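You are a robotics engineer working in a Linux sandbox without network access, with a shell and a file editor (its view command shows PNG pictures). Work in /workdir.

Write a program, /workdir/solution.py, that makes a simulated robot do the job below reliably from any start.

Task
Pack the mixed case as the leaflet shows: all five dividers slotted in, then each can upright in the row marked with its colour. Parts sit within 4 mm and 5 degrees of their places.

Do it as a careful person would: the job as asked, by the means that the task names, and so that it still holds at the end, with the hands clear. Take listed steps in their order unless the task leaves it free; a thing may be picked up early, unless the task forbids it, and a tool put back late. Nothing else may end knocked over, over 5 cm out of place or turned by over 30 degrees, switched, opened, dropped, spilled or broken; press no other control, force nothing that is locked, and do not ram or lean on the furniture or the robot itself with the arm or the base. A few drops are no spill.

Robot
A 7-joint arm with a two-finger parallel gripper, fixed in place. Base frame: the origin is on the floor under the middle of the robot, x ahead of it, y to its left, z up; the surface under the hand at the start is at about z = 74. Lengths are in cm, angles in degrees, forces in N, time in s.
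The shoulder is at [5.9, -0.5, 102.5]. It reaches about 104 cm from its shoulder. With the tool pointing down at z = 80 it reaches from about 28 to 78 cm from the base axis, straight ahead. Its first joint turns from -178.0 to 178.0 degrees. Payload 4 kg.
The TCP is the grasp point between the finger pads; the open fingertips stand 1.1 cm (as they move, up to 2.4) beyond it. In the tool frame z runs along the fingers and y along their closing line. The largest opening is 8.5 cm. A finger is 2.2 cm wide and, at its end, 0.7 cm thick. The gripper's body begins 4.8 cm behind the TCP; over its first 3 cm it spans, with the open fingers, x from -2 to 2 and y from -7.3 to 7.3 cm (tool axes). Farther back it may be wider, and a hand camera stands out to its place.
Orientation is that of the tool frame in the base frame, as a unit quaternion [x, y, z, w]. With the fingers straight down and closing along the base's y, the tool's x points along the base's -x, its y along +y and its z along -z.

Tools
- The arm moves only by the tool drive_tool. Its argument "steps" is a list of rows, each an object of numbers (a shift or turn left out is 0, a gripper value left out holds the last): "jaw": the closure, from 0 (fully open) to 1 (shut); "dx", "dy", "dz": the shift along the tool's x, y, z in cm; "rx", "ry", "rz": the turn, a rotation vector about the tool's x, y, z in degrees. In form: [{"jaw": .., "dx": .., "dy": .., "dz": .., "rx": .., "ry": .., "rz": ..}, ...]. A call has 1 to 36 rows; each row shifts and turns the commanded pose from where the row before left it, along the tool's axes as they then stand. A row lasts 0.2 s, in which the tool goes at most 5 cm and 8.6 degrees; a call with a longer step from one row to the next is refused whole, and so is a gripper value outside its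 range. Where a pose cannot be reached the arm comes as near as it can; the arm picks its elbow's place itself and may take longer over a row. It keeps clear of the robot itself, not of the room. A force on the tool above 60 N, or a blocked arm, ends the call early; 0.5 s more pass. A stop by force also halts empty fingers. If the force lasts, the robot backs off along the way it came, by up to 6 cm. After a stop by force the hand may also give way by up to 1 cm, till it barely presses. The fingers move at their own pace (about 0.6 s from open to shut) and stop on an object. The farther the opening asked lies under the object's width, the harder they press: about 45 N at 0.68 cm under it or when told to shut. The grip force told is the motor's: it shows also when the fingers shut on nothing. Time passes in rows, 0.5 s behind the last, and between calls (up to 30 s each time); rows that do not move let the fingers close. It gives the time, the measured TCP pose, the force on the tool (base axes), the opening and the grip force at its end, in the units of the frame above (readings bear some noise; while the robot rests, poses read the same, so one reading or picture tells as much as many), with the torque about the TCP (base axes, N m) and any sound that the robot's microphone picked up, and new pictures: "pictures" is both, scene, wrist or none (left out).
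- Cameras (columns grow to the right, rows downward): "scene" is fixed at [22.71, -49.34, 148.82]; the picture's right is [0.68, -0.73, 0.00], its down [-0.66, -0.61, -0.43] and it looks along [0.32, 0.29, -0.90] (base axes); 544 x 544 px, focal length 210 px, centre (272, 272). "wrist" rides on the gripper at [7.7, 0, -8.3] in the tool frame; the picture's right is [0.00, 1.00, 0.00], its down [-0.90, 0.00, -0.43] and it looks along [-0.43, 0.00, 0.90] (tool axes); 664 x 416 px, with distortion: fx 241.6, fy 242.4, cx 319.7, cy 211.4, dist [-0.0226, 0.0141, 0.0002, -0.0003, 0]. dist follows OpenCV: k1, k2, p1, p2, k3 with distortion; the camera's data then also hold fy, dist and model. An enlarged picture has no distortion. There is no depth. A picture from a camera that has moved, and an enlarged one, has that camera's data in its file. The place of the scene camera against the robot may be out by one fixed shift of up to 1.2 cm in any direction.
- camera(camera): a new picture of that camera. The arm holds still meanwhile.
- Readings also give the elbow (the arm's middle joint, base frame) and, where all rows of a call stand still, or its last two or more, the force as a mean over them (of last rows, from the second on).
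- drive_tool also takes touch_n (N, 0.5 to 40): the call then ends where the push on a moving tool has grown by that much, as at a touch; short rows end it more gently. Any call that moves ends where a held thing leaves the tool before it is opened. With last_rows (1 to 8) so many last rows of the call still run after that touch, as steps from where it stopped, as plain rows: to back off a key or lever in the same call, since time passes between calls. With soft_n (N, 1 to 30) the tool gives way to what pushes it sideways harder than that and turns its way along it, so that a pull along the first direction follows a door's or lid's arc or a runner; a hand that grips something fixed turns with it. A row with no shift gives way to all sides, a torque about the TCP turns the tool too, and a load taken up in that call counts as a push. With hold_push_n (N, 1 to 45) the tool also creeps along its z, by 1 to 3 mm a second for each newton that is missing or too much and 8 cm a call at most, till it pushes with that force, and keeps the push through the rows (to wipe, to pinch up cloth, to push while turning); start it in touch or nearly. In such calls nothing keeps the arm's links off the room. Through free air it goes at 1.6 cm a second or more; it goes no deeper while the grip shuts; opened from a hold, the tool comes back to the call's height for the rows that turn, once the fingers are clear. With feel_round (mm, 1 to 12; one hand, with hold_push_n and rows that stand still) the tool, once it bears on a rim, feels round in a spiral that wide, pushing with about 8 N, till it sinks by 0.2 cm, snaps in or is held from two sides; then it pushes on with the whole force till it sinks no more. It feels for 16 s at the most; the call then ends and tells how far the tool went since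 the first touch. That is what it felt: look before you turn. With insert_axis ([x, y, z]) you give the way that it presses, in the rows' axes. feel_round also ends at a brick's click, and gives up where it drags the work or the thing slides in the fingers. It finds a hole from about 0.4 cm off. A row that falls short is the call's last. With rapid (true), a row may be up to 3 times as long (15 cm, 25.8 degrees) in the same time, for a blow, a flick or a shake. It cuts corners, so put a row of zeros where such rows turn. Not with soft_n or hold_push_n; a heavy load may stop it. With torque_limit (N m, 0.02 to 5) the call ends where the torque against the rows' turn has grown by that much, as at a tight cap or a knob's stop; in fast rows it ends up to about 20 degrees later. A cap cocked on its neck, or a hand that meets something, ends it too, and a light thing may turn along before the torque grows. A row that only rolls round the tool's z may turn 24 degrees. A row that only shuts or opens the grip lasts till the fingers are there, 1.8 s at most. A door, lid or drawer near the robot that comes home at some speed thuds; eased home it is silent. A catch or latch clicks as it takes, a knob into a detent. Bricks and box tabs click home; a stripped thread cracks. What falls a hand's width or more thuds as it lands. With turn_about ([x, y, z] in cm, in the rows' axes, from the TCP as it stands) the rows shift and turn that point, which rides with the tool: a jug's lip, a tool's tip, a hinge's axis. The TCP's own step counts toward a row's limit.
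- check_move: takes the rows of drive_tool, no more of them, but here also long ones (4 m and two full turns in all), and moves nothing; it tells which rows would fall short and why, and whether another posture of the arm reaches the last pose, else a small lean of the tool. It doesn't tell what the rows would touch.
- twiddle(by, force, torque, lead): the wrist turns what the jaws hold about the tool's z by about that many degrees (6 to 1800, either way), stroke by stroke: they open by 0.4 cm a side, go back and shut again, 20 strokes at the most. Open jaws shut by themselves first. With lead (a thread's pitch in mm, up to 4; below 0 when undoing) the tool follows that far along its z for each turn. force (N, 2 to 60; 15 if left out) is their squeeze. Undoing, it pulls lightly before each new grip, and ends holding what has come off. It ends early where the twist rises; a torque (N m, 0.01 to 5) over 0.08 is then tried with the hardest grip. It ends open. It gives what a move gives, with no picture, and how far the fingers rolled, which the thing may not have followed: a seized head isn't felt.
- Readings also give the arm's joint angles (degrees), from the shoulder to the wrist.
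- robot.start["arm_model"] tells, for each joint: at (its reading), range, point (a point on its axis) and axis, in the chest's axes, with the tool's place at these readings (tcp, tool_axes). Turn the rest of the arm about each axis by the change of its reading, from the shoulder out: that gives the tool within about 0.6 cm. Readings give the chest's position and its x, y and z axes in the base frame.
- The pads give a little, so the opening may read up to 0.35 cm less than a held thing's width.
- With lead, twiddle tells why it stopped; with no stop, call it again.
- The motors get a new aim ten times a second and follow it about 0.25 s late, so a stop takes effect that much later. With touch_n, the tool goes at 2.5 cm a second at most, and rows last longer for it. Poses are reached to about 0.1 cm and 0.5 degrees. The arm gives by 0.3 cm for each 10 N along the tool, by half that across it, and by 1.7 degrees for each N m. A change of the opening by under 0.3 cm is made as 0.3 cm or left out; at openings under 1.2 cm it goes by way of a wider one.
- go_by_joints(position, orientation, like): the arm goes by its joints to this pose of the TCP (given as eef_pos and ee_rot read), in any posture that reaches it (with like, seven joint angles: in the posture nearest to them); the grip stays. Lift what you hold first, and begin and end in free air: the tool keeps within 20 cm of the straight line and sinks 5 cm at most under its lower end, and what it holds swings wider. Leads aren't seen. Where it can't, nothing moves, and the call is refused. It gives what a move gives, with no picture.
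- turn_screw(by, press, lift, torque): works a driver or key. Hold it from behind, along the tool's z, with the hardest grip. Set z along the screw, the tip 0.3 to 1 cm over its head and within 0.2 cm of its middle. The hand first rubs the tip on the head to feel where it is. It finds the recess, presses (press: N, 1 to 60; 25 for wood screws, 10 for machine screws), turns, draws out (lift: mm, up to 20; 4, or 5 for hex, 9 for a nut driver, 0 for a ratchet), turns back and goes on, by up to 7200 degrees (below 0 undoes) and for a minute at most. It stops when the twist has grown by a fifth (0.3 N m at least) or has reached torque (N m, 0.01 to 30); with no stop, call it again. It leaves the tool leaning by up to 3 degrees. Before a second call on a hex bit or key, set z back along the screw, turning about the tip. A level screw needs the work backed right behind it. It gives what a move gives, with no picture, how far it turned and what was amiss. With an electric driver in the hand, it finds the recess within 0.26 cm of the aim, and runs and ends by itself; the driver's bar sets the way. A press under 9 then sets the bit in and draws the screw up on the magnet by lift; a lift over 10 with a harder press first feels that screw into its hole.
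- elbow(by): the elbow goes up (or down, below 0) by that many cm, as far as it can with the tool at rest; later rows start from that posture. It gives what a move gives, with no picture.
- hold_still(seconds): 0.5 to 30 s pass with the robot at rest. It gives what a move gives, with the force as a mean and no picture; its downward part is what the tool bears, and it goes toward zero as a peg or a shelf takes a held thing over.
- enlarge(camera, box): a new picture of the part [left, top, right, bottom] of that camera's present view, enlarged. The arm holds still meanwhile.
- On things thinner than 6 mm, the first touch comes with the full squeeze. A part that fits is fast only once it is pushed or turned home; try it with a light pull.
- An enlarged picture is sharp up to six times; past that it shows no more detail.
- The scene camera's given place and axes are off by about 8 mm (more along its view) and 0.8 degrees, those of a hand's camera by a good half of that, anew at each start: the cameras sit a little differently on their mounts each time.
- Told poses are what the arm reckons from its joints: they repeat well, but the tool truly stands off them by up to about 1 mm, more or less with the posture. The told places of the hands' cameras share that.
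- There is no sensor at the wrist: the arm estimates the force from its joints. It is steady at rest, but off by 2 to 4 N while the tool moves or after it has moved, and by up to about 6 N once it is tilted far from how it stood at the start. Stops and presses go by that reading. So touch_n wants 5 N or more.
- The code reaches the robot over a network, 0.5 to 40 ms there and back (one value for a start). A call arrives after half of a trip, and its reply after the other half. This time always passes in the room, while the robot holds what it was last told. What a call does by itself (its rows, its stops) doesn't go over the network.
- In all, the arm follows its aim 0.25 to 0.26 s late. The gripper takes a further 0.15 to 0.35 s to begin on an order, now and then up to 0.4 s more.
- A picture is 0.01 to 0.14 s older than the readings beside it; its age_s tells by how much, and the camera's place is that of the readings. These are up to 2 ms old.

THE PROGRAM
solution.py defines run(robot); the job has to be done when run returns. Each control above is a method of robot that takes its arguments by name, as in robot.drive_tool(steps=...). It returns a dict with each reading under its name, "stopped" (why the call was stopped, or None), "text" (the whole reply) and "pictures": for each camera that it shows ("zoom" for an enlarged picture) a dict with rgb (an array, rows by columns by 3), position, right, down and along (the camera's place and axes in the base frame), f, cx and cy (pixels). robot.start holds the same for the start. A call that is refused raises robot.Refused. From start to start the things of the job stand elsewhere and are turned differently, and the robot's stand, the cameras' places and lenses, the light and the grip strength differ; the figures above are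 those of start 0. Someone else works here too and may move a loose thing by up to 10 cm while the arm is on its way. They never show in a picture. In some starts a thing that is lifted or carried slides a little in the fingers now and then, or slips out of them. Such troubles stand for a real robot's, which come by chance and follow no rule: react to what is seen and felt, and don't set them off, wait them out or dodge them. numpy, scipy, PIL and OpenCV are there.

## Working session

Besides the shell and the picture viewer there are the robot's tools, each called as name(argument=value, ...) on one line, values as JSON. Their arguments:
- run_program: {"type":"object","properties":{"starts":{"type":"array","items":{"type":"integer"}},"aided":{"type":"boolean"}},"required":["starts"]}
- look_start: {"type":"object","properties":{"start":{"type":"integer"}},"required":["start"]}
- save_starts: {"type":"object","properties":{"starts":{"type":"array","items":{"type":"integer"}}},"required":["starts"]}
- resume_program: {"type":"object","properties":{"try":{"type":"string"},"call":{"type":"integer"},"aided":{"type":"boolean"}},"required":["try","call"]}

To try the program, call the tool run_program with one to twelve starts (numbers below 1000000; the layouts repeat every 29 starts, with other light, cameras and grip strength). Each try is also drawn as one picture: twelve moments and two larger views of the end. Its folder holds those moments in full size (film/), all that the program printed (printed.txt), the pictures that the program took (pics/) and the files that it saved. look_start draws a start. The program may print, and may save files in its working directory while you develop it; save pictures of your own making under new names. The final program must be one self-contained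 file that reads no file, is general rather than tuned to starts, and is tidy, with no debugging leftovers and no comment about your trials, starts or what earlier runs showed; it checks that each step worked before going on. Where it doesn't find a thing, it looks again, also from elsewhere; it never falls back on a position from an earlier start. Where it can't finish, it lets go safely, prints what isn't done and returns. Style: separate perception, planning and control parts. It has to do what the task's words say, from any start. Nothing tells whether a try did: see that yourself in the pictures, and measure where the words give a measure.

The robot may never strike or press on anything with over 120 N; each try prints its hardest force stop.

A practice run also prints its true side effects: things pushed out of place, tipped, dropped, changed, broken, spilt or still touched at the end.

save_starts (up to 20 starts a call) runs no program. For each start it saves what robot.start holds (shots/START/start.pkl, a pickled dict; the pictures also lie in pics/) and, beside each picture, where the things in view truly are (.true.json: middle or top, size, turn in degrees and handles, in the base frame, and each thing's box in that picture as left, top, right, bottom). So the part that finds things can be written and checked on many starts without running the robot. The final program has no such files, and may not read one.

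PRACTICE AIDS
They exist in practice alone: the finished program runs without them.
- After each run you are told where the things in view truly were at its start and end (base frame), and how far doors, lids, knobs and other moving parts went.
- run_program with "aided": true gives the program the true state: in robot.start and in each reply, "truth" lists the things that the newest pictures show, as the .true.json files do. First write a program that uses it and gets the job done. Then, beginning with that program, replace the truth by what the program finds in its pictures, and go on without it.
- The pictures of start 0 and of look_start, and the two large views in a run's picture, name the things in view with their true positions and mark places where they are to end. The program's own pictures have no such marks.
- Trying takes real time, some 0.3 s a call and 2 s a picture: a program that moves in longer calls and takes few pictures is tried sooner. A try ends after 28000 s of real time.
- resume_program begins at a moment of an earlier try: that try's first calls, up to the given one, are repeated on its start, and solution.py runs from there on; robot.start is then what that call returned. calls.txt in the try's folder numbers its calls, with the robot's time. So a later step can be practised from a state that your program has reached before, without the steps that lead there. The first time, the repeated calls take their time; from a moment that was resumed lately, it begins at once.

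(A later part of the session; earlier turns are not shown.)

```bash
cd /workdir; cat src/00_geometry.py; cat dev/t15.py; cat dev/data.py
```

```text
"""Pack a mixed case: two long dividers, three short ones, then the cans row by row.

The file has five parts: geometry (frames, solids, the things of the job), perception
(pictures to poses), planning (grips and paths), control (the arm) and the job itself.
Lengths are in cm and angles in degrees, in the robot's base frame.
"""
import collections
import contextlib
import dataclasses
import functools
import itertools
import math

import cv2
import numpy as np
from scipy import ndimage, optimize, sparse, spatial
from scipy.spatial.transform import Rotation

# =============================================================================
# Geometry
# =============================================================================

X, Y, UP = np.eye(3)
TABLE = 74.0

CASE_HALF = np.array([14.6, 11.0])
CASE_HEIGHT, CASE_WALL, CASE_FLOOR = 7.8, 0.3, 0.4
RIM = TABLE + CASE_HEIGHT
PITCH = 7.2
ROWS = PITCH * np.array([-1.5, -0.5, 0.5, 1.5])
COLUMNS = PITCH * np.array([-1.0, 0.0, 1.0])

DIVIDER_LENGTH = {"long": 28.3, "short": 21.1}
DIVIDER_HEIGHT, DIVIDER_THICKNESS = 7.0, 0.3
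# Where the notches lie along a divider, and whether they open upwards (1) or downwards (-1).
NOTCHES = {"long": ((-7.2, 0.0, 7.2), 1), "short": ((-3.6, 3.6), -1)}
# Places in the case in the leaflet's order: kind, x, y and turn in the case's frame.
DIVIDER_PLACES = [("long", 0.0, -3.6, 0), ("long", 0.0, 3.6, 0), ("short", 0.0, 0.0, 90),
                  ("short", -7.2, 0.0, 90), ("short", 7.2, 0.0, 90)]
SEATED_TOP = TABLE + CASE_FLOOR + DIVIDER_HEIGHT
RACK_SPACING, RACK_LENGTH, RACK_HEIGHT, SLOT_FLOOR = 3.4, 14.0, 2.6, TABLE + 0.8
RACKED_TOP = SLOT_FLOOR + DIVIDER_HEIGHT

CAN_RADIUS, CAN_HEIGHT, LID_RADIUS, NECK_HEIGHT = 3.3, 15.7, 2.7, 1.5
LID = TABLE + CAN_HEIGHT
COLOURS = ["orange", "blue", "red", "black"]

LEAFLET_HALF, LEAFLET_LEAN = np.array([21.0, 14.85]), 30.0

SHOULDER = np.array([6.0, 0.0, 102.5])
UPPER_ARM, FOREARM, WRIST_TO_TCP = 42.1, 31.4, 30.95
WRIST_RANGE = (27.0, 72.3)
MAX_OPENING = 8.5
CAMERA_IN_TOOL, CAMERA_PITCH = np.array([7.7, 0.0, -8.3]), 25.5


def heading(angle):
    return np.array([math.cos(math.radians(angle)), math.sin(math.radians(angle)), 0.0])


def angle_of(vector):
    return math.degrees(math.atan2(vector[1], vector[0]))


def azimuth(point):
    """The direction of a point as seen from the shoulder."""
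    return angle_of(point - SHOULDER)


def wrap(angle, period=360):
    return (angle + period / 2) % period - period / 2


def turn(vector):
    """The rotation matrix of a rotation vector in degrees."""
    return Rotation.from_rotvec(vector, degrees=True).as_matrix()


def norm(vectors):
    return np.linalg.norm(vectors, axis=-1)


def gap(a, b):
    """The level distance between points."""
    return norm(np.asarray(a)[..., :2] - np.asarray(b)[..., :2])


def circle(radius, count, z=0.0):
    angles = np.arange(count) * 2 * np.pi / count
    return np.column_stack([radius * np.cos(angles), radius * np.sin(angles), np.full(count, z)])


def lattice(*axes):
    return np.stack(np.meshgrid(*axes, indexing="ij"), -1).reshape(-1, len(axes)).astype(float)


class Pose:
    """A rigid frame: its origin p and the matrix R of its axes."""

    def __init__(self, p=(0, 0, 0), R=np.eye(3)):
        self.p, self.R = np.array(p, float), np.array(R, float)

    def __matmul__(self, other):
        return Pose(self.p + self.R @ other.p, self.R @ other.R)

    def inverse(self):
        return Pose(-self.p @ self.R, self.R.T)

    def place(self, points):
        return self.p + np.asarray(points) @ self.R.T

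    def local(self, points):
        return (np.asarray(points) - self.p) @ self.R

    def shifted(self, shift):
        return Pose(self.p + shift, self.R)

    def at_height(self, z):
        return Pose([self.p[0], self.p[1], z], self.R)

    @property
    def yaw(self):
        return angle_of(self.R[:, 0])


def angle_between(a, b):
    return math.degrees(math.acos(np.clip((np.trace(a.R.T @ b.R) - 1) / 2, -1, 1)))


def lean_of(pose):
    """How far a tool pose leans from pointing straight down."""
    return math.degrees(math.acos(np.clip(-pose.R[2, 2], -1, 1)))


def turned_about(pose, point, vector):
    """A pose, turned about a point by a rotation vector."""
    return Pose(point, turn(vector)) @ pose.shifted(-point)


def level(x, y, z, yaw=0.0):
    return Pose([x, y, z], turn(yaw * UP))


def tool_down(point, yaw, tilt=0.0):
    """The tool pointing down with its camera towards yaw, the fingers swung that way by tilt."""
    axes = np.column_stack([heading(yaw), heading(yaw - 90), -UP])
    return Pose(point, axes @ turn(tilt * Y))


def over_case(case, point, margin=0.0):
    return bool((np.abs(case.local(point)[:2]) < CASE_HALF + margin).all())


class Box:
    def __init__(self, pose, half, materials=()):
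        self.pose, self.half, self.materials = pose, np.array(half, float), materials
        self.outline = lattice([-1, 1], [-1, 1], [-1, 1]) * self.half

    def distance(self, points):
        beyond = np.abs(self.pose.local(points)) - self.half
        return norm(np.maximum(beyond, 0)) + np.minimum(beyond.max(-1), 0)


class Rack(Box):
    """A block with slots for dividers; its frame lies on the table, with x along the slots."""

    def __init__(self, pose, count):
        super().__init__(pose, [RACK_LENGTH / 2, RACK_SPACING * count / 2, RACK_HEIGHT], ("card",))
        self.count = count

    @property
    def slots(self):
        """Frames on the floors of the slots."""
        offsets = RACK_SPACING * (np.arange(self.count) - (self.count - 1) / 2)
        return [(self.pose @ Pose(offset * Y)).at_height(SLOT_FLOOR) for offset in offsets]

    def holds(self, point):
        return self.distance(np.r_[point[:2], TABLE]) < 0

    def follow(self, line):
        """Move sideways, so that the nearest slot lies under a level frame's x axis."""
        slot = min(self.slots, key=lambda slot: abs(slot.local(line.p)[1]))
        change = level(0, slot.local(line.p)[1], 0, wrap(line.yaw - slot.yaw, 180))
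        self.pose = slot @ change @ slot.inverse() @ self.pose


class Can:
    """A can; its frame lies in the middle of the lid, with z pointing out of it."""

    outline = np.vstack([0 * UP, -CAN_HEIGHT * UP, circle(LID_RADIUS, 12)] + [
        circle(CAN_RADIUS, 12, z) for z in np.linspace(-NECK_HEIGHT, -CAN_HEIGHT, 9)])
    core, girth = lattice([0], [0], np.linspace(-CAN_RADIUS, CAN_RADIUS - CAN_HEIGHT, 5)), CAN_RADIUS

    def __init__(self, colour, pose):
        self.colour, self.pose = colour, pose

    def at(self, pose):
        return Can(self.colour, pose)

    def flipped(self):
        return self.at(self.pose @ Pose(-CAN_HEIGHT * UP, turn(180 * X)))

    @property
    def name(self):
        return f"{self.colour} can"

    @property
    def materials(self):
        return ("orange", "red") if self.colour == "orange" else (self.colour,)

    @property
    def middle(self):
        return self.pose.place(-CAN_HEIGHT / 2 * UP)

    @property
    def standing(self):
        return self.pose.R[2, 2] > 0.99999 and self.pose.p[2] < LID + 1

    def distance(self, points):
        local = self.pose.local(points)
        radius = np.interp(local[..., 2], [-NECK_HEIGHT, 0], [CAN_RADIUS, LID_RADIUS])
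        side = norm(local[..., :2]) - radius
        end = np.abs(local[..., 2] + CAN_HEIGHT / 2) - CAN_HEIGHT / 2
        return np.where((side > 0) & (end > 0), np.hypot(side, end), np.maximum(side, end))


class Divider(Box):
    """A divider; its frame lies in its middle, with x along it and z towards its top edge."""

    def __init__(self, kind, pose):
        super().__init__(pose, [DIVIDER_LENGTH[kind] / 2, DIVIDER_THICKNESS / 2, DIVIDER_HEIGHT / 2], ("card",))
        self.kind, self.name, self.middle = kind, f"{kind} divider", pose.p
        self.outline = lattice(np.linspace(-1, 1, 15), [0], [-1, 0, 1]) * self.half
        self.core, self.girth = self.outline[::2], DIVIDER_THICKNESS / 2

    def at(self, pose):
        return Divider(self.kind, pose)

    def flipped(self):
        return self.at(self.pose @ Pose(R=turn(180 * X)))

    @property
    def top_edge(self):
        return self.pose @ Pose(DIVIDER_HEIGHT / 2 * UP)

    @property
    def standing(self):
        return self.pose.R[2, 2] > 0.9999 and abs(self.top_edge.p[2] - RACKED_TOP) < 0.3


ROBOT_STAND = Box(Pose([-8, 2, TABLE]), [28, 26, 1.5], ("black",))


def fingertip(width):
    """How far the fingertips stand beyond the TCP at an opening."""
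    return math.sqrt(5.75 ** 2 - (width / 2 - 0.55) ** 2) - 3.3


def finger_links(width):
    """The corners of the links of the finger on the +y side, in the tool frame."""
    tip, pad = fingertip(width), width / 2
    stations = [(1.1, pad, pad + 0.7, tip), (1.1, pad, pad + 1.35, tip - 0.7),
                (1.1, pad, pad + 1.35, tip - 3.7), (1.5, pad, pad + 3.2, tip - 4.3),
                (1.5, 2.0, 6.25 + 0.09 * width, -6.3 - 0.3 * width)]
    sections = [lattice([-x, x], [inner, outer], [z]) for x, inner, outer, z in stations]
    return list(zip(sections, sections[1:]))
"""Offline planner test: fallen parts in worlds from recorded surveys."""
from t24 import *
def world_from(run,ndone=0):
    w=first_world('/workdir/runs/'+run)
    for pl in w.places[:ndone]:
        pl.done=True; w.loose.remove([t for t in w.loose if t.name==pl.part.name][0])
    return w
def say(m):
    g=m.grip; t=g.on(m.thing); e=m.pose@g.pose
    return 'w%.1f op%.1f gr%d ra%d L%d>%d %s up%s rk%d'%(g.width,g.opening,g.grazing,angle_between(g.raising,Pose()),lean_of(t),lean_of(e),m.thing.at(m.pose).middle.round(),m.pose.R[2].round(1),m.target.rack is not None)
def chain(w,thing,label):
    out=[]; t0=time.time()
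    for k in range(5):
        if thing not in w.strays(): out.append('OK'); break
        m=Planner(w,thing).righting()
        if not m: out.append('NONE'); break
        out.append(say(m)); w.loose.remove(thing); thing=thing.at(m.pose); thing=settled(thing,w.case); w.loose.append(thing)
    print(label,'%.1fs'%(time.time()-t0),*out,sep=' | ',flush=True); w.loose.remove(thing)
def trial(w,thing,label):
    old=[t for t in w.loose if t.name==thing.name][0]; w.loose.remove(old); w.loose.append(thing)
    chain(w,thing,label); w.loose.append(old)
def free_pose(w,thing,rng,z,R,near=None):
    ob=Obstacles(w.solids())
    G=w.table_area(1.0).points(TABLE).reshape(-1,3); G=G[w.table_margin(G)>0,:2]
    if near is not None: G=G[gap(G,near)<22]
    for _ in range(3000):
        p=G[rng.integers(len(G))]; A=turn(rng.uniform(0,360)*UP)@R
        t=thing.at(Pose(np.r_[p,z]-A@thing.pose.local(thing.middle),A))
        P=t.pose.place(t.outline)
        if min(s.distance(P).min() for s in ob.solids)>0.1 and not over_case(w.case,t.middle): return t
if __name__=='__main__':
  rng=np.random.default_rng(int(sys.argv[1]))
  for run in sys.argv[2:]:
    for k in range(3):
        w=world_from(run,5+4*k); c=[t for t in w.loose if isinstance(t,Can)][-1]
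        t=free_pose(w,Can(c.colour,Pose()),rng,TABLE+3.3,turn(90*Y)); trial(w,t,'can %s yaw %d'%(t.middle.round(),angle_of(t.pose.R[:,2])))
    for kind,n in (('long',0),('long',1),('short',2),('short',4)):
        w=world_from(run,n)
        t=free_pose(w,Divider(kind,Pose()),rng,TABLE+0.15,turn(rng.choice([-90,90])*X),w.case.p)
        if t: trial(w,t,'flat %s %s'%(kind,t.middle.round()))
import sys,glob,json,pickle,os,cv2,numpy as np,subprocess,time,warnings
subprocess.run([sys.executable,'/workdir/dev/build.py'])
sys.path.insert(0,'/workdir/dev')
from lib import *
from mont import mont
np.set_printoptions(suppress=True,precision=2,linewidth=200)
RUNS=[f'/workdir/runs/008_start{s}' for s in (1,5,8,11,14,16)]+['/workdir/runs/009_start3']+[f'/workdir/runs/010_start{s}' for s in (2,4,6,7,9,10,12,13)]
def picture(f):
    c=json.load(open(f[:-4]+'.json')); c['rgb']=cv2.imread(f)[...,::-1].copy(); return c
def shots(run):
    D=json.load(open(run+'/data.json')); F=sorted(glob.glob(run+'/pics/*wrist.png'))[1:]
    if '008' in run: D=[dict(d,eef_pos=d['eef'],ee_rot=d['rot']) for d in D if 'eef' in d]
    else: D=[dict(d,tag=d['tag'][4:]) for d in D if d['tag'].startswith('pic:')]
    assert len(D)==len(F),(run,len(D),len(F))
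    for d,f in zip(D,F): d['file']=f
    return D
def view(d,cam,held=None):
    v=View(picture(d['file']),cam,Pose(d['eef_pos'],Rotation.from_quat(d['ee_rot']).as_matrix()),d['width'],held); v.d=d; return v
def truth(d,name): return [t for t in d['truth'] if name in t['name']]
def bgr(im): return np.clip(np.nan_to_num(im),0,255).astype(np.uint8)[...,::-1].copy()
def dots(im,v,P,col=(0,255,0)):
    for q in v.project(np.asarray(P)): cv2.circle(im,(int(q[0]*16),int(q[1]*16)),16,col,-1,cv2.LINE_AA,4)
    return im
def cam_of(run):
    c=Camera(); c.mount,c.gains,case=pickle.load(open(run+'/cal.pkl','rb')); return c,level(*case)
def load(run):
    run=run if run.startswith('/') else '/workdir/runs/'+run
    D=json.load(open(run+'/data.json')); F=sorted(glob.glob(run+'/pics/*wrist.png'),key=lambda f:int(os.path.basename(f).split('_')[0]))
    for d in D:
        if 'pic' in d and d['pic']<len(F): d['file']=F[d['pic']]
    return D
def pic_at(D,n): return [d for d in D if d['n']==n and 'file' in d][0]
def tool_of(d): return Pose(d['eef_pos'],Rotation.from_quat(d['ee_rot']).as_matrix())
def pose_of(j): return Pose(j['p'],j['R'])
import re
def cam_new(run):
    """Camera of a run of the real program, from its log."""
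    run=run if run.startswith('/') else '/workdir/runs/'+run
    D=load(run); l=[l for l in open(run+'/log.txt') if ' survey ' in l][0]
    m=re.match(r'\s*(\d+) survey \[(.*?)\] (\S+) \[(.*?)\]',l); cam=Camera(); cam.mount=np.array(m[4].split(),float)
    case=level(*map(float,m[2].split()),0,float(m[3])); n=int(m[1])
    balance_white([view(d,cam) for d in D if 'file' in d and d['n']<=n][-5:],case)
    return D,cam,case
def thing_of(name,p):
    a,b=name.split(); return Can(a,pose_of(p)) if b=='can' else Divider(a,pose_of(p))
def load_world(d):
    w=World(); w.case=pose_of(d['case']); cam=Camera(); cam.mount=np.array(d['mount']); cam.gains=np.array(d['gains'],np.float32)
    if d['leaflet']: w.leaflet=Box(pose_of(d['leaflet']),[*LEAFLET_HALF+0.5,1.0],COLOURS+['card'])
    w.racks=[Rack(pose_of(p),n) for p,n in d['racks']]; w.loose=[thing_of(*t) for t in d['loose']]; w.footprints=np.array(d['footprints'])
    w.places=[]
    for name,p,done in d['places']: w.places.append(Place(thing_of(name,p))); w.places[-1].done=done
    return w,cam
```

```bash
cd /workdir; sed -n 1,330p src/10_perception.py
```

```text
# =============================================================================
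# Perception
# =============================================================================

class Camera:
    """What is learnt about the wrist camera: the error of its mount and its colour cast."""

    def __init__(self):
        self.mount = np.zeros(6)
        self.gains = np.ones(3, np.float32)


class View:
    """One picture of the wrist camera, with the parts that the hand hides blanked out."""

    def __init__(self, picture, camera, tool, width, held=None):
        self.camera = camera
        self.rgb = np.asarray(picture["rgb"], np.float32)
        u, _, v = np.linalg.svd(np.column_stack([picture[k] for k in ("right", "down", "along")]))
        self.told = Pose(picture["position"], u @ v)
        self.focal = np.array([picture["f"], picture.get("fy", picture["f"])])
        self.centre = np.array([picture["cx"], picture["cy"]]) - 0.5
        self.dist = np.array(picture.get("dist", np.zeros(5)), float)
        self.layers = {}
        self.unmasked = self.rgb.copy()  # dev
        hidden = self.silhouette(tool.place(lattice([-2, 2], [-3, 3], [-4.8, -7])))
        for link, side in itertools.product(finger_links(width), (-1, 1)):
            hidden |= self.silhouette(tool.place(np.vstack(link) * [1, side, 1]))
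        if held is not None:
            hidden |= self.silhouette(held)
        self.rgb[cv2.dilate(hidden, np.ones((17, 17), np.uint8)) > 0] = np.nan

    def pose(self, mount=None):
        mount = self.camera.mount if mount is None else mount
        return self.told @ Pose(mount[:3], turn(mount[3:]))

    def project(self, points):
        """Pixels of points; those outside the lens's field come out far off the picture."""
        local = self.pose().local(points)
        depth = np.maximum(local[..., 2], 1e-3)
        a, b = local[..., 0] / depth, local[..., 1] / depth
        r2 = a * a + b * b
        k1, k2, p1, p2 = self.dist[:4]
        bounded = np.minimum(r2, 3.0)
        gain = 1 + k1 * bounded + k2 * bounded ** 2
        pixels = np.stack([a * gain + 2 * p1 * a * b + p2 * (bounded + 2 * a * a),
                           b * gain + p1 * (bounded + 2 * b * b) + 2 * p2 * a * b], -1)
        return np.clip(pixels * self.focal + self.centre, -8000, 8000).astype(np.float32)

    def silhouette(self, points):
        mask = np.zeros(self.rgb.shape[:2], np.uint8)
        points = points[self.pose().local(points)[:, 2] > 0.5]
        if len(points) > 2:
            cv2.fillConvexPoly(mask, cv2.convexHull(self.project(points).round().astype(np.int32)), 1)
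        return mask

    def lookup(self, image, points):
        """The values of an image of this view at points in space; NaN where they are not seen."""
        pixels = self.project(points).reshape(-1, 2)
        count = len(pixels)
        pixels = np.resize(pixels, (count // 1024 + 1, 1024, 2))
        values = cv2.remap(image, pixels, None, cv2.INTER_LINEAR, borderValue=(np.nan,) * 4)
        return values.reshape(-1, *image.shape[2:])[:count].reshape(points.shape[:-1] + image.shape[2:])

    def colours(self, points):
        return self.lookup(self.rgb, points) * self.camera.gains

    def layer(self, material):
        """How much each pixel looks like a material, from 0 to 1."""
        if not self.layers:
            self.layers = materials(cv2.GaussianBlur(self.rgb, (3, 3), 0.7) * self.camera.gains)
        return self.layers[material]

    def shows(self, material, points):
        return self.lookup(self.layer(material), points)

    def sees_past(self, points, things):
        """Which points are not behind one of the things."""
        eye = self.pose().p
        rays = points[:, None] + np.linspace(0.02, 0.6, 24)[:, None] * (eye - points)[:, None]
        clear = np.ones(len(points), bool)
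        for thing in things:
            clear &= thing.distance(rays).min(1) > 0.3
        return clear

    def reproject(self, points, mount):
        """Where points seen at their heights would lie with another camera mount."""
        rays = self.pose().local(points)
        pose = self.pose(mount)
        rays = rays @ pose.R.T
        return pose.p + rays * ((points[:, 2] - pose.p[2]) / rays[:, 2])[:, None]


def mean_seen(values, axis=0, least=1):
    """The mean of the values that are not NaN; NaN where there are too few."""
    seen = np.isfinite(values)
    count = seen.sum(axis)
    return np.where(count >= least, np.where(seen, values, 0).sum(axis) / np.maximum(count, 1), np.nan)


def ramp(values, low, high):
    return np.clip((values - low) / (high - low), 0, 1)


def warmth(colours):
    return np.log((colours[..., 0] + 10) / (colours[..., 2] + 10))


def materials(rgb):
    """For each material of the job, how much every pixel of a white-balanced picture looks like it."""
    hue, saturation, value = cv2.split(cv2.cvtColor(np.nan_to_num(rgb), cv2.COLOR_RGB2HSV))

    def tint(middle, spread):
        return ramp(np.abs(wrap(hue - middle)), spread + 6, spread)

    table = tint(214, 10) * ramp(saturation, 0.14, 0.2) * ramp(saturation, 0.48, 0.4)
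    light = value / (np.median(value[table > 0.8]) if (table > 0.8).sum() > 2000 else 90)
    dark = ramp(light, 0.85, 0.6) * ramp(saturation, 0.5, 0.35)
    layers = {"orange": tint(22, 11) * ramp(saturation, 0.55, 0.66),
              "blue": tint(219, 11) * ramp(saturation, 0.42, 0.54),
              "red": tint(-6, 11) * ramp(saturation, 0.4, 0.54),
              "black": dark * (1 - 0.8 * table) * (1 - tint(145, 40) * ramp(saturation, 0.15, 0.25)),
              "shade": dark * ramp(warmth(rgb), 0.02, 0.08),
              "metal": ramp(saturation, 0.22, 0.13) * ramp(light, 0.45, 0.7),
              "card": tint(31, 7) * ramp(saturation, 0.2, 0.3) * ramp(saturation, 0.68, 0.58),
              "table": table}
    return {name: (layer + 0 * rgb[..., 0]).astype(np.float32) for name, layer in layers.items()}


def whiteness(colours):
    """High for white things, low for the bluish table and for brown or coloured things."""
    return np.minimum(colours[..., 0], 1.6 * colours[..., 2]) + 10


def soften(errors, scale):
    """Errors whose squares grow only slowly past a scale, so that outliers do not sway a fit."""
    return np.sign(errors) * scale * np.sqrt(np.log1p((errors / scale) ** 2))


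def peak_offsets(response, offsets):
    """The place and height of the peak in each row; the height is 0 for rows not wholly seen."""
    seen = np.isfinite(response).all(1)
    response = np.nan_to_num(response)
    index = response.argmax(1)
    seen &= (index > 0) & (index < len(offsets) - 1)
    index = np.clip(index, 1, len(offsets) - 2)
    left, middle, right = (response[np.arange(len(index)), index + k] for k in (-1, 0, 1))
    fraction = 0.5 * (right - left) / np.maximum(2 * middle - left - right, 1e-9)
    return offsets[index] + np.clip(fraction, -1, 1) * (offsets[1] - offsets[0]), middle * seen


def peaks(scores, spacing, least=0.0):
    """The indices of the local maxima above a least score, best first."""
    found = np.argwhere((scores == ndimage.maximum_filter(scores, spacing)) & (scores > least))
    return found[np.argsort(-scores[tuple(found.T)])]


class Area:
    """A level grid of places to search."""

    def __init__(self, low, high, step):
        self.low, self.step = np.array(low[:2], float), step
        self.xs, self.ys = (np.arange(a, b, step) for a, b in zip(low[:2], high[:2]))
        self.shape = len(self.xs), len(self.ys)

    @classmethod
    def around(cls, point, reach, step):
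        return cls(point[:2] - reach, point[:2] + reach, step)

    def points(self, z):
        return lattice(self.xs, self.ys, [z]).reshape(*self.shape, 3)

    def point(self, index):
        return self.low + self.step * np.array(index)


# ---- The case and the leaflet ------------------------------------------------

def search_white_outline(views, area, points, normals, yaws):
    """The best few level poses of an outline with white inside it, as pairs of score and pose."""
    probes = np.stack([points - 0.2 * normals, points + 0.8 * normals], 1)
    margin = gap(probes, np.zeros(2)).max() + 1
    wide = Area(area.low - margin, area.point(area.shape) + margin, area.step)
    images = [np.log(whiteness(cv2.GaussianBlur(view.rgb, (3, 3), 0.8))) for view in views]
    layers = {z: mean_seen(np.array([view.lookup(image, wide.points(z)) for view, image in zip(views, images)]))
              for z in np.unique(probes[..., 2].round(1))}

    def window(probe):
        i, j = np.round((probe[:2] + margin) / area.step).astype(int)
        return layers[probe[2].round(1)][i:i + area.shape[0], j:j + area.shape[1]]

    scores = np.array([sum(np.nan_to_num(np.clip(window(inner) - window(outer), -0.2, 0.4))
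                           for inner, outer in probes @ turn(yaw * UP).T) for yaw in yaws]) / len(points)
    return [(scores[k, i, j], level(*area.point((i, j)), 0, yaws[k])) for k, i, j in peaks(scores, 7)[:5]]


def rim_outline(step):
    """Points on the outer edge of the case's rim, apart from the handles, and their normals."""
    along = np.arange(-14.0, 14.01, step)
    across = np.array([v for v in np.arange(-10.5, 10.51, step) if abs(v) > 5.7])
    points, normals = [], []
    for side in (-1, 1):
        points += [lattice(along, [side * CASE_HALF[1]], [RIM]), lattice([side * CASE_HALF[0]], across, [RIM])]
        normals += [np.tile(side * Y, (len(along), 1)), np.tile(side * X, (len(across), 1))]
    return np.vstack(points), np.vstack(normals)


def measure_rim(view, case, reach, things):
    """Rim edges near their places: as seen, in the case's frame, their normals, and those of all in view."""
    points, normals = rim_outline(0.5)
    wanted = ((case.local(view.pose().p) - points) * normals).sum(1) < 0.3
    wanted &= view.sees_past(case.place(points + 0.4 * normals), things)
    points, normals = points[wanted], normals[wanted]
    offsets = np.arange(-reach - 0.3, reach + 0.3, 0.04)
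    profiles = whiteness(view.colours(case.place(points[:, None] + offsets[:, None] * normals[:, None])))
    slopes = -ndimage.gaussian_filter1d(profiles, 2.0, order=1, mode="nearest") / 0.04
    found, strength = peak_offsets(slopes / profiles.mean(1, keepdims=True), offsets)
    good = strength > 0.5
    seen = case.place(points + found[:, None] * normals)
    return seen[good], points[good], normals[good], normals[np.isfinite(profiles).all(1)]


def measure_lids(views, case, cans):
    """The lids of packed cans as seen and in the case's frame, and how many should have been seen."""
    seen, model, visible = [], [], 0
    for view, can in itertools.product(views, cans):
        expected = case.place(can.pose.p)
        if lid_in_view(view, expected):
            visible += 1
            lid, contrast = centre_lid(view, expected)
            if contrast > LID_CONTRAST:
                seen.append(lid)
                model.append(can.pose.p)
    return np.reshape(seen, (-1, 3)), np.reshape(model, (-1, 3)), visible


def fit_case(views, case, packed=(), others=(), calibrate=False):
    """Refine the case's pose on its rim and on the lids of its cans, and if asked the camera's mount.

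    The packed cans are given in the case's frame. Gives the pose, the share of the visible
    features that bear it out, and whether these are enough to fix it.
    """
    camera = views[0].camera
    lids, cells, lids_visible = measure_lids(views, case, packed)
    for reach in (1.5, 0.8, 0.4, 0.3) if calibrate else (0.9, 0.3):
        things = [can.at(case @ can.pose) for can in packed] + list(others)
        edges = [measure_rim(view, case, reach, things) for view in views]
        model, normals, in_view = (np.vstack([edge[k] for edge in edges]) for k in (1, 2, 3))
        start = np.r_[case.p[:2], case.yaw, camera.mount if calibrate else []]

        def misfit(x):
            pose = level(x[0], x[1], 0, x[2])
            seen = [view.reproject(edge[0], x[3:]) if calibrate else edge[0] for view, edge in zip(views, edges)]
            errors = np.r_[((pose.local(np.vstack(seen)) - model) * normals).sum(1),
                           0.5 * np.tile((pose.local(lids) - cells)[:, :2].ravel(), 4)]
            return np.r_[soften(errors, reach / 5), 0.05 * (x[:3] - start[:3]), 0.6 * reach * x[3:]]

        fit = optimize.least_squares(misfit, start)
        case = level(fit.x[0], fit.x[1], 0, fit.x[2])
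        if calibrate:
            camera.mount = fit.x[3:]
    on_rim = np.abs(fit.fun[:len(model)]) < soften(0.12, reach / 5)
    found = np.abs(normals[on_rim, :2]).sum(0) + 10 * (gap(case.local(lids), cells) < 0.45).sum()
    expected = np.abs(in_view[:, :2]).sum(0) + 10 * lids_visible
    log("  case", case.p[:2], round(case.yaw, 2), "found", found, "of", expected, "lids", lids_visible)  # dev
    return case, ((found + 6) / (expected + 6)).min(), found.min() >= 8


def find_case(views, area, yaws, packed=(), calibrate=False):
    """Search an area for the case and give its pose, or None."""
    camera = views[0].camera
    mount, best = camera.mount, (0.5, None, camera.mount)
    for _, guess in search_white_outline(views, area, *rim_outline(1.75), yaws):
        camera.mount = mount
        pose, share, fixed = fit_case(views, guess, packed, calibrate=calibrate)
        if fixed and share > best[0]:
            best = share, pose, camera.mount
    camera.mount = best[2]
    return best[1]


def case_agreement(view, case, packed, others):
    """The share of the case's rim, its dividers' edges and its cans' tops that a view shows as expected."""
    rim, normals = rim_outline(1.5)
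    probes = [("metal", case.place(rim - CASE_WALL / 2 * normals))]
    packed = [part.at(case @ part.pose) for part in packed]
    for thing in packed:
        if isinstance(thing, Divider):
            probes.append(("card", thing.pose.place(thing.outline[thing.outline[:, 2] > 0])))
        else:
            probes.append(("metal", thing.pose.place(circle(1.7, 8))))
            probes.append((thing.colour, thing.pose.place(circle(3.15, 12, -1.1))))
    cans = [thing.at(thing.pose.shifted(-1.8 * UP)) for thing in packed if isinstance(thing, Can)] + list(others)
    shown = np.concatenate([view.shows(material, points)[view.sees_past(points, cans)] for material, points in probes])
    return (np.nansum(shown > 0.3) + 5) / (np.isfinite(shown).sum() + 5)


def case_in_place(view, case, packed, others):
    """Whether a view bears out the case, with its packed parts, better at its pose than close by."""
    beside = np.mean([case_agreement(view, case.shifted(shift), packed, others) for shift in circle(1.5, 6)])
    log("  case in place", round(case_agreement(view, case, packed, others) - beside, 2))  # dev
    return case_agreement(view, case, packed, others) > beside + 0.14


def balance_white(views, case):
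    """Take the floor of the empty case as neutral."""
    floor = case.place(lattice(np.arange(-8, 9, 2), np.arange(-6, 7, 2), [TABLE + CASE_FLOOR]))
    white = np.nanmedian([view.lookup(view.rgb, floor) for view in views], (0, 1))
    views[0].camera.gains = (white.mean() / white).astype(np.float32)


def search_leaflet(views, area):
    """The leaflet as a solid, or None."""
    slope = math.cos(math.radians(LEAFLET_LEAN)) * UP + math.sin(math.radians(LEAFLET_LEAN)) * X
    points = [TABLE * UP + y * Y for y in np.linspace(-19, 19, 12)]
    normals = [-slope] * 12
    for side, height in itertools.product((-1, 1), (3, 7, 11, 15, 19)):
        points.append(TABLE * UP + side * LEAFLET_HALF[0] * Y + height * slope)
        normals.append(side * Y)
    found = search_white_outline(views, area, np.array(points), np.array(normals), np.arange(-20, 21, 2))
    if not found or found[0][0] < 0.12:
        return None
    sheet = Pose(TABLE * UP + LEAFLET_HALF[1] * slope, np.column_stack([Y, slope, np.cross(Y, slope)]))
    return Box(found[0][1] @ sheet, [*LEAFLET_HALF + 0.5, 1.0], COLOURS + ["card"])


# ---- Standing cans -----------------------------------------------------------
```

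```bash
cd /workdir; sed -n 331,720p src/10_perception.py
```

```text
LID_CONTRAST = 0.5


def lid_evidence(view, area, z):
    """How much each place of a level area looks like the middle of a lid: a grey disc within rings."""
    points = area.points(z)
    colours = np.log(view.colours(points) + 10)
    seen = np.isfinite(colours[..., 0]).astype(np.float32)
    du, dv = (np.nan_to_num(ndimage.gaussian_filter(colours, (0.7, 0.7, 0), order=order)) / area.step
              for order in ((1, 0, 0), (0, 1, 0)))
    energy = (du ** 2 + dv ** 2).sum(-1) + 0.15
    reach = round(3.0 / area.step)
    u, v = area.step * np.mgrid[-reach:reach + 1, -reach:reach + 1]
    radius, double = np.hypot(u, v), 2 * np.arctan2(v, u)
    ring, disc = (radius > 2.1) & (radius < 2.95), radius < 1.9

    def gather(image, weights, shape):
        return cv2.filter2D(image, -1, (weights * shape / shape.sum()).astype(np.float32),
                            borderType=cv2.BORDER_CONSTANT)

    roundness = (gather((du ** 2 - dv ** 2).sum(-1) / energy, np.cos(double), ring)
                 + gather(2 * (du * dv).sum(-1) / energy, np.sin(double), ring))
    grey = gather(np.nan_to_num(view.shows("metal", points)), 1, disc)
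    return np.where(gather(seen, 1, ring) > 0.9, roundness * grey, np.nan)


def rim_steps(view, centres, spokes):
    """How much brighter a lid's rim round each centre would be than its inside and its outside, along each spoke."""
    brightness = np.log(view.rgb.min(-1) + 10)
    inside, rim, outside = (view.lookup(brightness, centres[:, None] + radius * spokes) for radius in (2.35, 2.62, 2.9))
    return np.nan_to_num(np.tanh(np.array([rim - inside, rim - outside]) / 0.3))


def centre_lid(view, point):
    """The middle of the level lid near a point, from the bright ring of its rim, and that ring's contrast.

    The rim is compared only with what belongs to the can: the lid's wall on the far side, the shoulder on the near.
    """
    spokes = circle(1, 48)
    sights = view.pose().p - point - LID_RADIUS * spokes
    slants = (sights * spokes).sum(1) / sights[:, 2]
    weights = np.array([ramp(slants, 0.15, -0.05), ramp(slants, -0.3, -0.1)]) + 1e-6
    for reach, step in ((0.6, 0.1), (0.1, 0.025)):
        shifts = np.arange(-reach, reach + step / 2, step)
        centres = point + lattice(shifts, shifts, [0])
        contrast = np.einsum("ics,is->c", rim_steps(view, centres, spokes), weights / weights.sum(1, keepdims=True)) / 2
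        point = centres[contrast.argmax()]
    return point, contrast.max()


def lid_in_view(view, point):
    """Whether a lid at a point would show whole, and from near and steeply enough to be made out."""
    sight = view.pose().p - point
    return norm(sight) < min(37, 1.55 * sight[2]) and np.isfinite(view.colours(point + circle(3.3, 12))).all()


def paint_of(views, lid):
    """For each colour, the share of the shoulder under a lid that shows it."""
    shares, weights = [], []
    for view in views:
        towards = view.pose().p - lid
        shoulder = np.array([lid + radius * heading(angle_of(towards) + side) - drop * UP
                             for radius, drop in ((3.0, 0.7), (3.15, 1.2)) for side in range(-60, 61, 15)])
        share = np.array([mean_seen(view.shows(colour, shoulder), least=6) for colour in COLOURS])
        shares.append(np.nan_to_num(share))
        slant = gap(towards, 0 * UP) / towards[2]
        weights.append(np.isfinite(share[0]) * np.interp(slant, [0, 0.1, 0.5, 1.0, 1.6], [0.02, 0.05, 0.5, 0.4, 0]) + 1e-6)
    return np.average(shares, 0, weights)


def find_lids(views, area, case):
    """The lids of the cans that stand on the table or in the case, each with the paint seen under it."""
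    points = area.points(LID + CASE_FLOOR / 2)
    evidence = np.array([lid_evidence(view, area, LID + CASE_FLOOR / 2) for view in views])
    weights = np.isfinite(evidence) * np.array([norm(points - view.pose().p) ** -4 for view in views])
    score = (np.nan_to_num(evidence) * weights).sum(0) / np.maximum(weights.sum(0), 1e-20)
    lids = []
    for i, j in peaks(score, round(8 / area.step), 0.28):
        guess = np.r_[points[i, j, :2], LID + CASE_FLOOR * over_case(case, points[i, j])]
        lid, contrast = centre_lid(views[weights[:, i, j].argmax()], guess)
        paint = paint_of(views, lid)
        STAT.append((lid, score[i, j], contrast, paint)) if "STAT" in globals() else None  # dev
        if score[i, j] + 0.25 * contrast + 0.25 * paint.max() > 0.63:
            lids.append((lid, paint))
    return lids


def name_cans(lids, colours):
    """Cans for the lids, sharing out the colours that are left by the paint seen under each."""
    shares = np.reshape([[paint[COLOURS.index(colour)] for colour in colours] for _, paint in lids],
                        (len(lids), len(colours)))
    return [Can(colours[k], Pose(lids[n][0])) for n, k in zip(*optimize.linear_sum_assignment(-shares))]


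def read_labels(views, case, things):
    """The colour marked on the walls for each row of the case, or None if they are not made out."""
    votes = np.full((len(views), 2, len(ROWS), len(COLOURS)), np.nan)
    for (k, view), (n, side), (row, u) in itertools.product(enumerate(views), enumerate((-1, 1)), enumerate(ROWS)):
        eye = case.local(view.pose().p)
        if side * eye[1] - CASE_HALF[1] > 0.25 * (eye[2] - RIM):
            patch = case.place(lattice(u + np.arange(-2, 2.1), [side * CASE_HALF[1]], RIM - np.array([1.9, 2.6])))
            patch = patch[view.sees_past(patch, things)]
            votes[k, n, row] = [mean_seen(view.shows(colour, patch), least=4) for colour in COLOURS]
    votes = np.nan_to_num(mean_seen(votes.reshape(-1, len(ROWS), len(COLOURS))))
    rows, colours = optimize.linear_sum_assignment(-votes)
    return [COLOURS[k] for k in colours] if (votes[rows, colours] > 0.45).sum() >= 3 else None


# ---- Standing dividers -------------------------------------------------------

def brownness(colours):
    return ramp(warmth(colours), -0.05, 0.15) * ramp(warmth(colours), 1.0, 0.8)


def standing_out(middle, *sides):
    """How much a colour looks like a divider's top edge: browner or lighter than those at its sides."""
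    lighter = np.log((middle[..., 0] + 10) / (np.max(sides, 0)[..., 0] + 10))
    browner = warmth(middle) - warmth(np.array(sides)).max(0)
    return brownness(middle) * np.tanh(np.maximum(0, np.maximum(lighter / 0.25, browner / 0.3)))


def edge_evidence(near, middle, far, slant):
    """How much three colours in a row look like a top edge; at a slant its near side is the divider's face."""
    return standing_out(middle, near, far) * (1 - slant) + standing_out(middle, far) * slant


def slot_evidence(near, middle, far, slant):
    """How much three colours in a row look like a slot in a rack: darker than the wood at its sides."""
    darker = np.log((np.minimum(near[..., 0], far[..., 0]) + 10) / (middle[..., 0] + 10))
    return np.minimum(brownness(near), brownness(far)) * np.tanh(np.maximum(darker, 0) / 0.6) * (1 - slant)


def line_evidence(views, line, stations, offsets, evidence):
    """For each view, the evidence at stations along a level frame's x axis and at offsets across it."""
    responses = []
    for view in views:
        eye = line.local(view.pose().p)
        strips = [view.colours(line.place(lattice(stations, offsets + math.copysign(0.4, eye[1]) * side, [0])))
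                  for side in (1, 0, -1)]
        responses.append(evidence(*strips, 0.7 * ramp(abs(eye[1]) / eye[2], 0.08, 0.2)))
    return np.reshape(responses, (len(views), len(stations), len(offsets)))


def trace_line(views, line, half_length, evidence=edge_evidence):
    """Refine a level frame whose x axis lies near a top edge or a slot; gives it and the share seen."""
    stations, offsets = np.arange(-half_length, half_length + 0.01, 0.25), np.arange(-0.8, 0.81, 0.04)
    for _ in range(2):
        response = mean_seen(line_evidence(views, line, stations, offsets, evidence))
        response = ndimage.gaussian_filter1d(response, 2.5, mode="nearest")
        found, strength = peak_offsets(response, offsets)
        fit = optimize.least_squares(lambda x: strength * (x[0] + x[1] * stations - found), [0, 0],
                                     loss="cauchy", f_scale=0.06)
        line = line @ level(0, fit.x[0], 0, math.degrees(math.atan(fit.x[1])))
    close = (strength > 0.2) & (np.abs(fit.x[0] + fit.x[1] * stations - found) < 0.15)
    return line, close.sum() / max(20, np.isfinite(response).all(1).sum())


def measure_divider(views, line, least_sharpness):
    """The standing divider whose top edge lies near a frame's x axis and ends sharply enough, or None."""
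    line, share = trace_line(views, line, 10)
    step = 0.05
    stations = np.arange(-22, 22, step)
    cover = mean_seen(line_evidence(views, line, stations, np.zeros(1), edge_evidence))[:, 0]
    covered = np.cumsum(np.nan_to_num(np.clip(cover / max(np.nanmedian(cover[np.abs(stations) < 8]), 0.2), 0, 1) - 0.5)) * step
    points = line.place(lattice(stations, [-0.6, 0, 0.6], [0])).reshape(-1, 3, 3)
    left, middle, right = np.clip(warmth(np.moveaxis([view.colours(points) for view in views], 2, 0)), -0.5, 0.6)
    presence = mean_seen(middle - np.minimum(left, right))
    rise = np.nan_to_num(ndimage.gaussian_filter1d(presence, 7, order=1, mode="nearest")) / step
    options = []
    for kind, chamfers in itertools.product(DIVIDER_LENGTH, np.arange(0.2, 1.4, 0.1)):
        span = round((DIVIDER_LENGTH[kind] - chamfers) / step)
        ends = np.sqrt(np.maximum(rise[:-span], 0) * np.maximum(-rise[span:], 0))
        score = ends + 0.3 * (covered[span:] - covered[:-span])
        best = score.argmax()
        options.append((score[best], ends[best], kind, stations[best] + span * step / 2))
    _, sharpness, kind, centre = max(options)
    STAT.append((line, share, sharpness, np.diff(sorted(max(o[0] for o in options if o[2] == k) for k in DIVIDER_LENGTH))[0])) if "STAT" in globals() else None  # dev
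    if share < 0.7 or sharpness < least_sharpness:
        return None
    line, _ = trace_line(views, line @ Pose(centre * X), DIVIDER_LENGTH[kind] / 2 - 1)
    return Divider(kind, line.shifted(-DIVIDER_HEIGHT / 2 * UP))


def edge_in_place(view, divider):
    """Whether a view shows the far side of a divider's top edge where it should be; None if it cannot tell."""
    far = -np.sign(divider.pose.local(view.pose().p)[1])
    stations, offsets = np.arange(1.5 - divider.half[0], divider.half[0] - 1.5, 0.25), np.arange(-0.8, 0.81, 0.04)
    points = lattice(stations, far * (offsets + DIVIDER_THICKNESS / 2), [DIVIDER_HEIGHT / 2])
    colours = view.colours(divider.pose.place(points)).reshape(len(stations), -1, 3)
    falls = [np.maximum(-ndimage.gaussian_filter1d(values, 2.0, order=1, mode="nearest") / 0.04, 0)
             for values in (warmth(colours), np.log(colours[..., 0] + 10))]
    found, strength = peak_offsets(sum(falls) * ramp(warmth(colours), 0.0, 0.2), offsets)
    seen = np.isfinite(colours).all((1, 2))
    close = (strength > 0.4) & (np.abs(found) < 0.25)
    halves = [close[half & seen].mean() for half in (stations < 0, stations > 0) if (half & seen).sum() > 12]
    log("  seated?", np.round(halves, 2), round(np.median(found[seen]), 2) if seen.any() else None)  # dev
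    return min(halves) > 0.35 if len(halves) == 2 else None


def is_seated(views, divider):
    """Whether the views, from more than one side, bear out a divider in its place."""
    verdicts = [edge_in_place(view, divider) for view in views]
    return verdicts.count(True) >= max(2, 3 * verdicts.count(False) + 1)


def find_standing_dividers(views, area, yaws):
    """The dividers that stand in their racks within an area."""
    points = area.points(RACKED_TOP)
    mosaic = mean_seen(np.array([view.colours(points) for view in views])).astype(np.float32)
    reach = round(10 / area.step)
    score, direction = np.zeros(area.shape), np.zeros(area.shape)
    for yaw in yaws:
        side = np.round(0.55 * heading(yaw + 90)[:2] / area.step).astype(int)
        left, right = np.roll(mosaic, side, (0, 1)), np.roll(mosaic, -side, (0, 1))
        evidence = np.maximum(edge_evidence(left, mosaic, right, 0.3), edge_evidence(right, mosaic, left, 0.3))
        end = np.round(reach * heading(yaw)[1::-1]).astype(int)
        kernel = cv2.line(np.zeros((2 * reach + 1,) * 2, np.float32), reach - end, reach + end, 1)
        total = cv2.filter2D(np.nan_to_num(evidence), -1, kernel / kernel.sum(), borderType=cv2.BORDER_CONSTANT)
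        direction[total > score] = yaw
        score = np.maximum(score, total)
    dividers = []
    for i, j in peaks(score, round(2.5 / area.step), 0.22)[:40]:
        if all(divider.distance(points[i, j]) > 1.5 for divider in dividers):
            divider = measure_divider(views, level(*points[i, j], direction[i, j]), 0.05)
            if divider and all(other.distance(divider.pose.p) > 1.5 for other in dividers):
                dividers.append(divider)
    return dividers


# ---- Parts in any pose -------------------------------------------------------

def outline_probes(part, eyes, band):
    """Points just inside and just outside a part's outline as seen from the eyes, in its own frame."""
    if isinstance(part, Divider):
        x, _, z = part.half
        rings = [np.vstack([lattice(np.linspace(1.5 - x, x - 1.5, 12), [0], [-z - shift, z + shift]),
                            lattice([-x - shift, x + shift], [0], np.linspace(1 - z, z - 1, 6))])
                 for shift in (-band, band)]
        return np.array(rings)[:, None]
    front = eyes * [1, 1, 0] / gap(eyes, 0 * UP)[:, None]
    axes = np.stack([front, np.cross(UP, front), np.broadcast_to(UP, front.shape)], 1)
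    arc = np.array([3.0 * heading(angle) for angle in np.linspace(-50, 50, 6)])
    rings = [np.vstack([lattice([0], (CAN_RADIUS + shift) * np.array([-1, 1]), np.linspace(-2, -14, 9)),
                        arc + (shift - 0.4) * UP, arc - (shift + CAN_HEIGHT - 0.4) * UP]) for shift in (-band, band)]
    return np.array(rings)[:, None] @ axes


class Search:
    """Looks for a part in what the views show of its material beyond the solids that are known."""

    def __init__(self, views, part, solids):
        self.views, self.part, self.random = views, part, np.random.default_rng(0)
        self.centre = part.pose.local(part.middle)
        self.images = [self.unexplained(view, solids) for view in views]
        self.solids, self.corner, self.room = solids, None, None

    def map_room(self, point):
        """Tabulate the distance to the known solids round a point, in steps of 1 cm."""
        self.corner = np.r_[point[:2] - 20, TABLE]
        grid = self.corner + lattice(range(41), range(41), range(28))
        distances = [solid.distance(grid) for solid in self.solids if solid.distance(point) < 24]
        self.room = np.min(distances + [grid[:, 2] - TABLE], 0).reshape(41, 41, 28)

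    def unexplained(self, view, solids):
        """Two pictures, for inside and outside an outline: positive where the part shows, negative where not.

        Where a known solid may hide the part or be taken for it, the first is NaN and the second near zero.
        """
        image = np.max([view.layer(material) for material in self.part.materials], 0) - 0.5
        cover, alike = np.zeros((2, *image.shape), np.uint8)
        for solid in solids + [ROBOT_STAND]:
            silhouette = view.silhouette(solid.pose.place(solid.outline))
            if "shade" in solid.materials:
                image = np.minimum(image, 0.5 - silhouette * view.layer("shade"))
            elif set(solid.materials) & set(self.part.materials):
                alike |= silhouette
            else:
                cover |= silhouette
        image[cv2.dilate(alike, np.ones((7, 7), np.uint8)) > 0] = np.nan
        hidden = (cover > 0) & (image < 0)
        return np.where(hidden, np.float32("nan"), image), np.nan_to_num(np.where(hidden, 0.4 * image, image))

    def scores(self, middles, axes, band):
        """How well the views bear out the outline of the part in each of many poses, from -1 to 1."""
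        total, origins = 0, middles - axes @ self.centre
        for view, images in zip(self.views, self.images):
            eyes = np.einsum("ni,nij->nj", view.pose().p - origins, axes)
            points = origins[:, None] + outline_probes(self.part, eyes, band) @ axes.swapaxes(1, 2)
            inner, outer = map(view.lookup, images, points)
            total = total + np.nan_to_num(inner - np.nan_to_num(outer)).mean(-1)
        lowest = (axes[:, 2] @ self.part.outline.T).min(1) + origins[:, 2]
        core = origins[:, None] + self.part.core @ axes.swapaxes(1, 2) - self.corner
        room = ndimage.map_coordinates(self.room, np.moveaxis(core, -1, 0), order=1, mode="nearest").min(1)
        overlap = np.maximum(TABLE - lowest, 0) + np.maximum(self.part.girth - 0.5 - room, 0)
        return total / len(self.views) - 0.2 * overlap

    def scatter(self, middles, axes, size, count):
        """Random poses round each given one, which move its outline by about the given size."""
        levers = np.array([4.0, 11.0, 11.0] if isinstance(self.part, Divider) else [6.0, 6.0, np.inf])
        steps = size * self.random.normal(size=(2, len(middles), count, 3))
        return middles[:, None] + steps[0], steps[1] / levers

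    def climb(self, middles, axes, spread):
        """Improve each of the poses step by step; gives the best one's score and the part in that pose."""
        rows = np.arange(len(middles))[:, None]
        for size in np.geomspace(spread, 0.05, 32):
            places, turns = self.scatter(middles, axes, size, 64)
            turned = np.repeat(axes, 64, 0) @ Rotation.from_rotvec(turns.reshape(-1, 3)).as_matrix()
            scores = self.scores(places.reshape(-1, 3), turned, np.clip(size, 0.25, 1.5))
            best = np.argsort(-scores.reshape(len(middles), -1))[:, :6]
            middles = places[rows, best].mean(1)
            axes = axes @ Rotation.from_rotvec(turns[rows, best].mean(1)).as_matrix()
        scores = self.scores(middles, axes, 0.5)
        k = scores.argmax()
        return scores[k], self.part.at(Pose(middles[k] - axes[k] @ self.centre, axes[k]))

    def near(self, point, start=None):
        """The best pose that touches a point, most likely a level one; a pose to start from may be given too."""
        self.map_room(point)
        count, random = 12000, self.random
        angles = random.uniform(-180, 180, (count, 3))
        angles[:, 1] = np.clip(8 * random.standard_cauchy(count), -90, 90)
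        lengthwise = Rotation.from_euler("ZYX", angles, degrees=True).as_matrix()
        axes = lengthwise if isinstance(self.part, Divider) else lengthwise @ turn(90 * Y)
        half = 0.4 * np.ptp(self.part.outline, axis=0).max()
        middles = point + lengthwise[..., 0] * random.uniform(-half, half, (count, 1)) + random.normal(0, 1.8, (count, 3))
        best = np.argsort(-self.scores(middles, axes, 1.5))[:10]
        middles, axes = middles[best], axes[best]
        if start:
            middles[-2:], axes[-2:] = start.place(self.centre), start.R
        return self.climb(middles, axes, 1.5)

    def anywhere(self, area):
        """The likeliest poses within an area with their scores, best first."""
        points = np.stack([area.points(z) for z in np.arange(TABLE + 0.5, TABLE + 23, 1.5)], 2)
        images = [cv2.dilate(cv2.GaussianBlur(image, (0, 0), 1), np.ones((11, 11))) for _, image in self.images]
        votes = [view.lookup(cv2.GaussianBlur(image, (0, 0), 3), points) for view, image in zip(self.views, images)]
        votes = np.nansum(votes, 0) / (np.isfinite(votes).sum(0) + 2)
        found = [self.near(points[tuple(index)]) for index in peaks(ndimage.gaussian_filter(votes, 1), 9, 0.02)[:6]]
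        return sorted(found, key=lambda entry: -entry[0])


def notch_evidence(views, divider):
    """How much the divider shows notches where it should have them."""
    places, side = NOTCHES[divider.kind]
    points = lattice(places, [0], side * np.linspace(0.6, 3.3, 8))
    points = divider.pose.place(points[:, None] + np.outer(np.linspace(-0.9, 0.9, 19), X))
    contrasts = []
    for view in views:
        strips = np.log(view.colours(points) + 10)
        changes = norm(strips[:, 5:14] - (strips[:, :1] + strips[:, -1:]) / 2)
        contrasts.append(mean_seen(np.minimum(changes, 0.5)).max())
    return np.nan_to_num(mean_seen(np.array(contrasts)))


def rim_evidence(views, can):
    """How much a can shows a thin bright rim at the end where its lid should be; middling if no view faces it."""
    shifts = np.arange(-0.6, 0.61, 0.1)
    centres, spokes = can.pose.place(lattice(shifts, shifts, [-0.5, 0, 0.5])), circle(1, 48) @ can.pose.R.T
    sights = [(view, can.pose.local(view.pose().p)) for view in views]
    return max((rim_steps(view, centres, spokes).min(0).mean(1).max()
                for view, sight in sights if sight[2] > 0.3 * norm(sight)), default=0.1)


def right_way_up(views, thing):
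    """The thing or its flipped twin, whichever the notches or the lid bear out."""
    evidence = notch_evidence if isinstance(thing, Divider) else rim_evidence
    log("  ends", [round(float(evidence(views, twin)), 2) for twin in (thing, thing.flipped())])  # dev
    return max(thing, thing.flipped(), key=lambda twin: evidence(views, twin))


def settled(thing, case):
    """The thing in an exact standing pose or lying exactly level, if it was measured to be close to that."""
    (x, y, z), upright = thing.pose.p, thing.pose.R[2, 2]
    if isinstance(thing, Can):
        height = LID + CASE_FLOOR * over_case(case, thing.middle)
        return thing.at(level(x, y, height)) if upright > 0.992 and abs(z - height) < 0.7 else thing
    if abs(thing.pose.R[2, 1]) > 0.9988:
        tilt = np.cross(thing.pose.R[:, 1], UP * np.sign(thing.pose.R[2, 1]))
        return thing.at(turned_about(thing.pose, thing.middle, np.degrees(tilt)))
    height = RACKED_TOP - DIVIDER_HEIGHT / 2
    if upright > 0.993 and abs(thing.pose.R[2, 0]) < 0.04 and abs(z - height) < 0.5 and not over_case(case, thing.middle):
        return thing.at(level(*thing.top_edge.p[:2], height, thing.pose.yaw))
    return thing
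```

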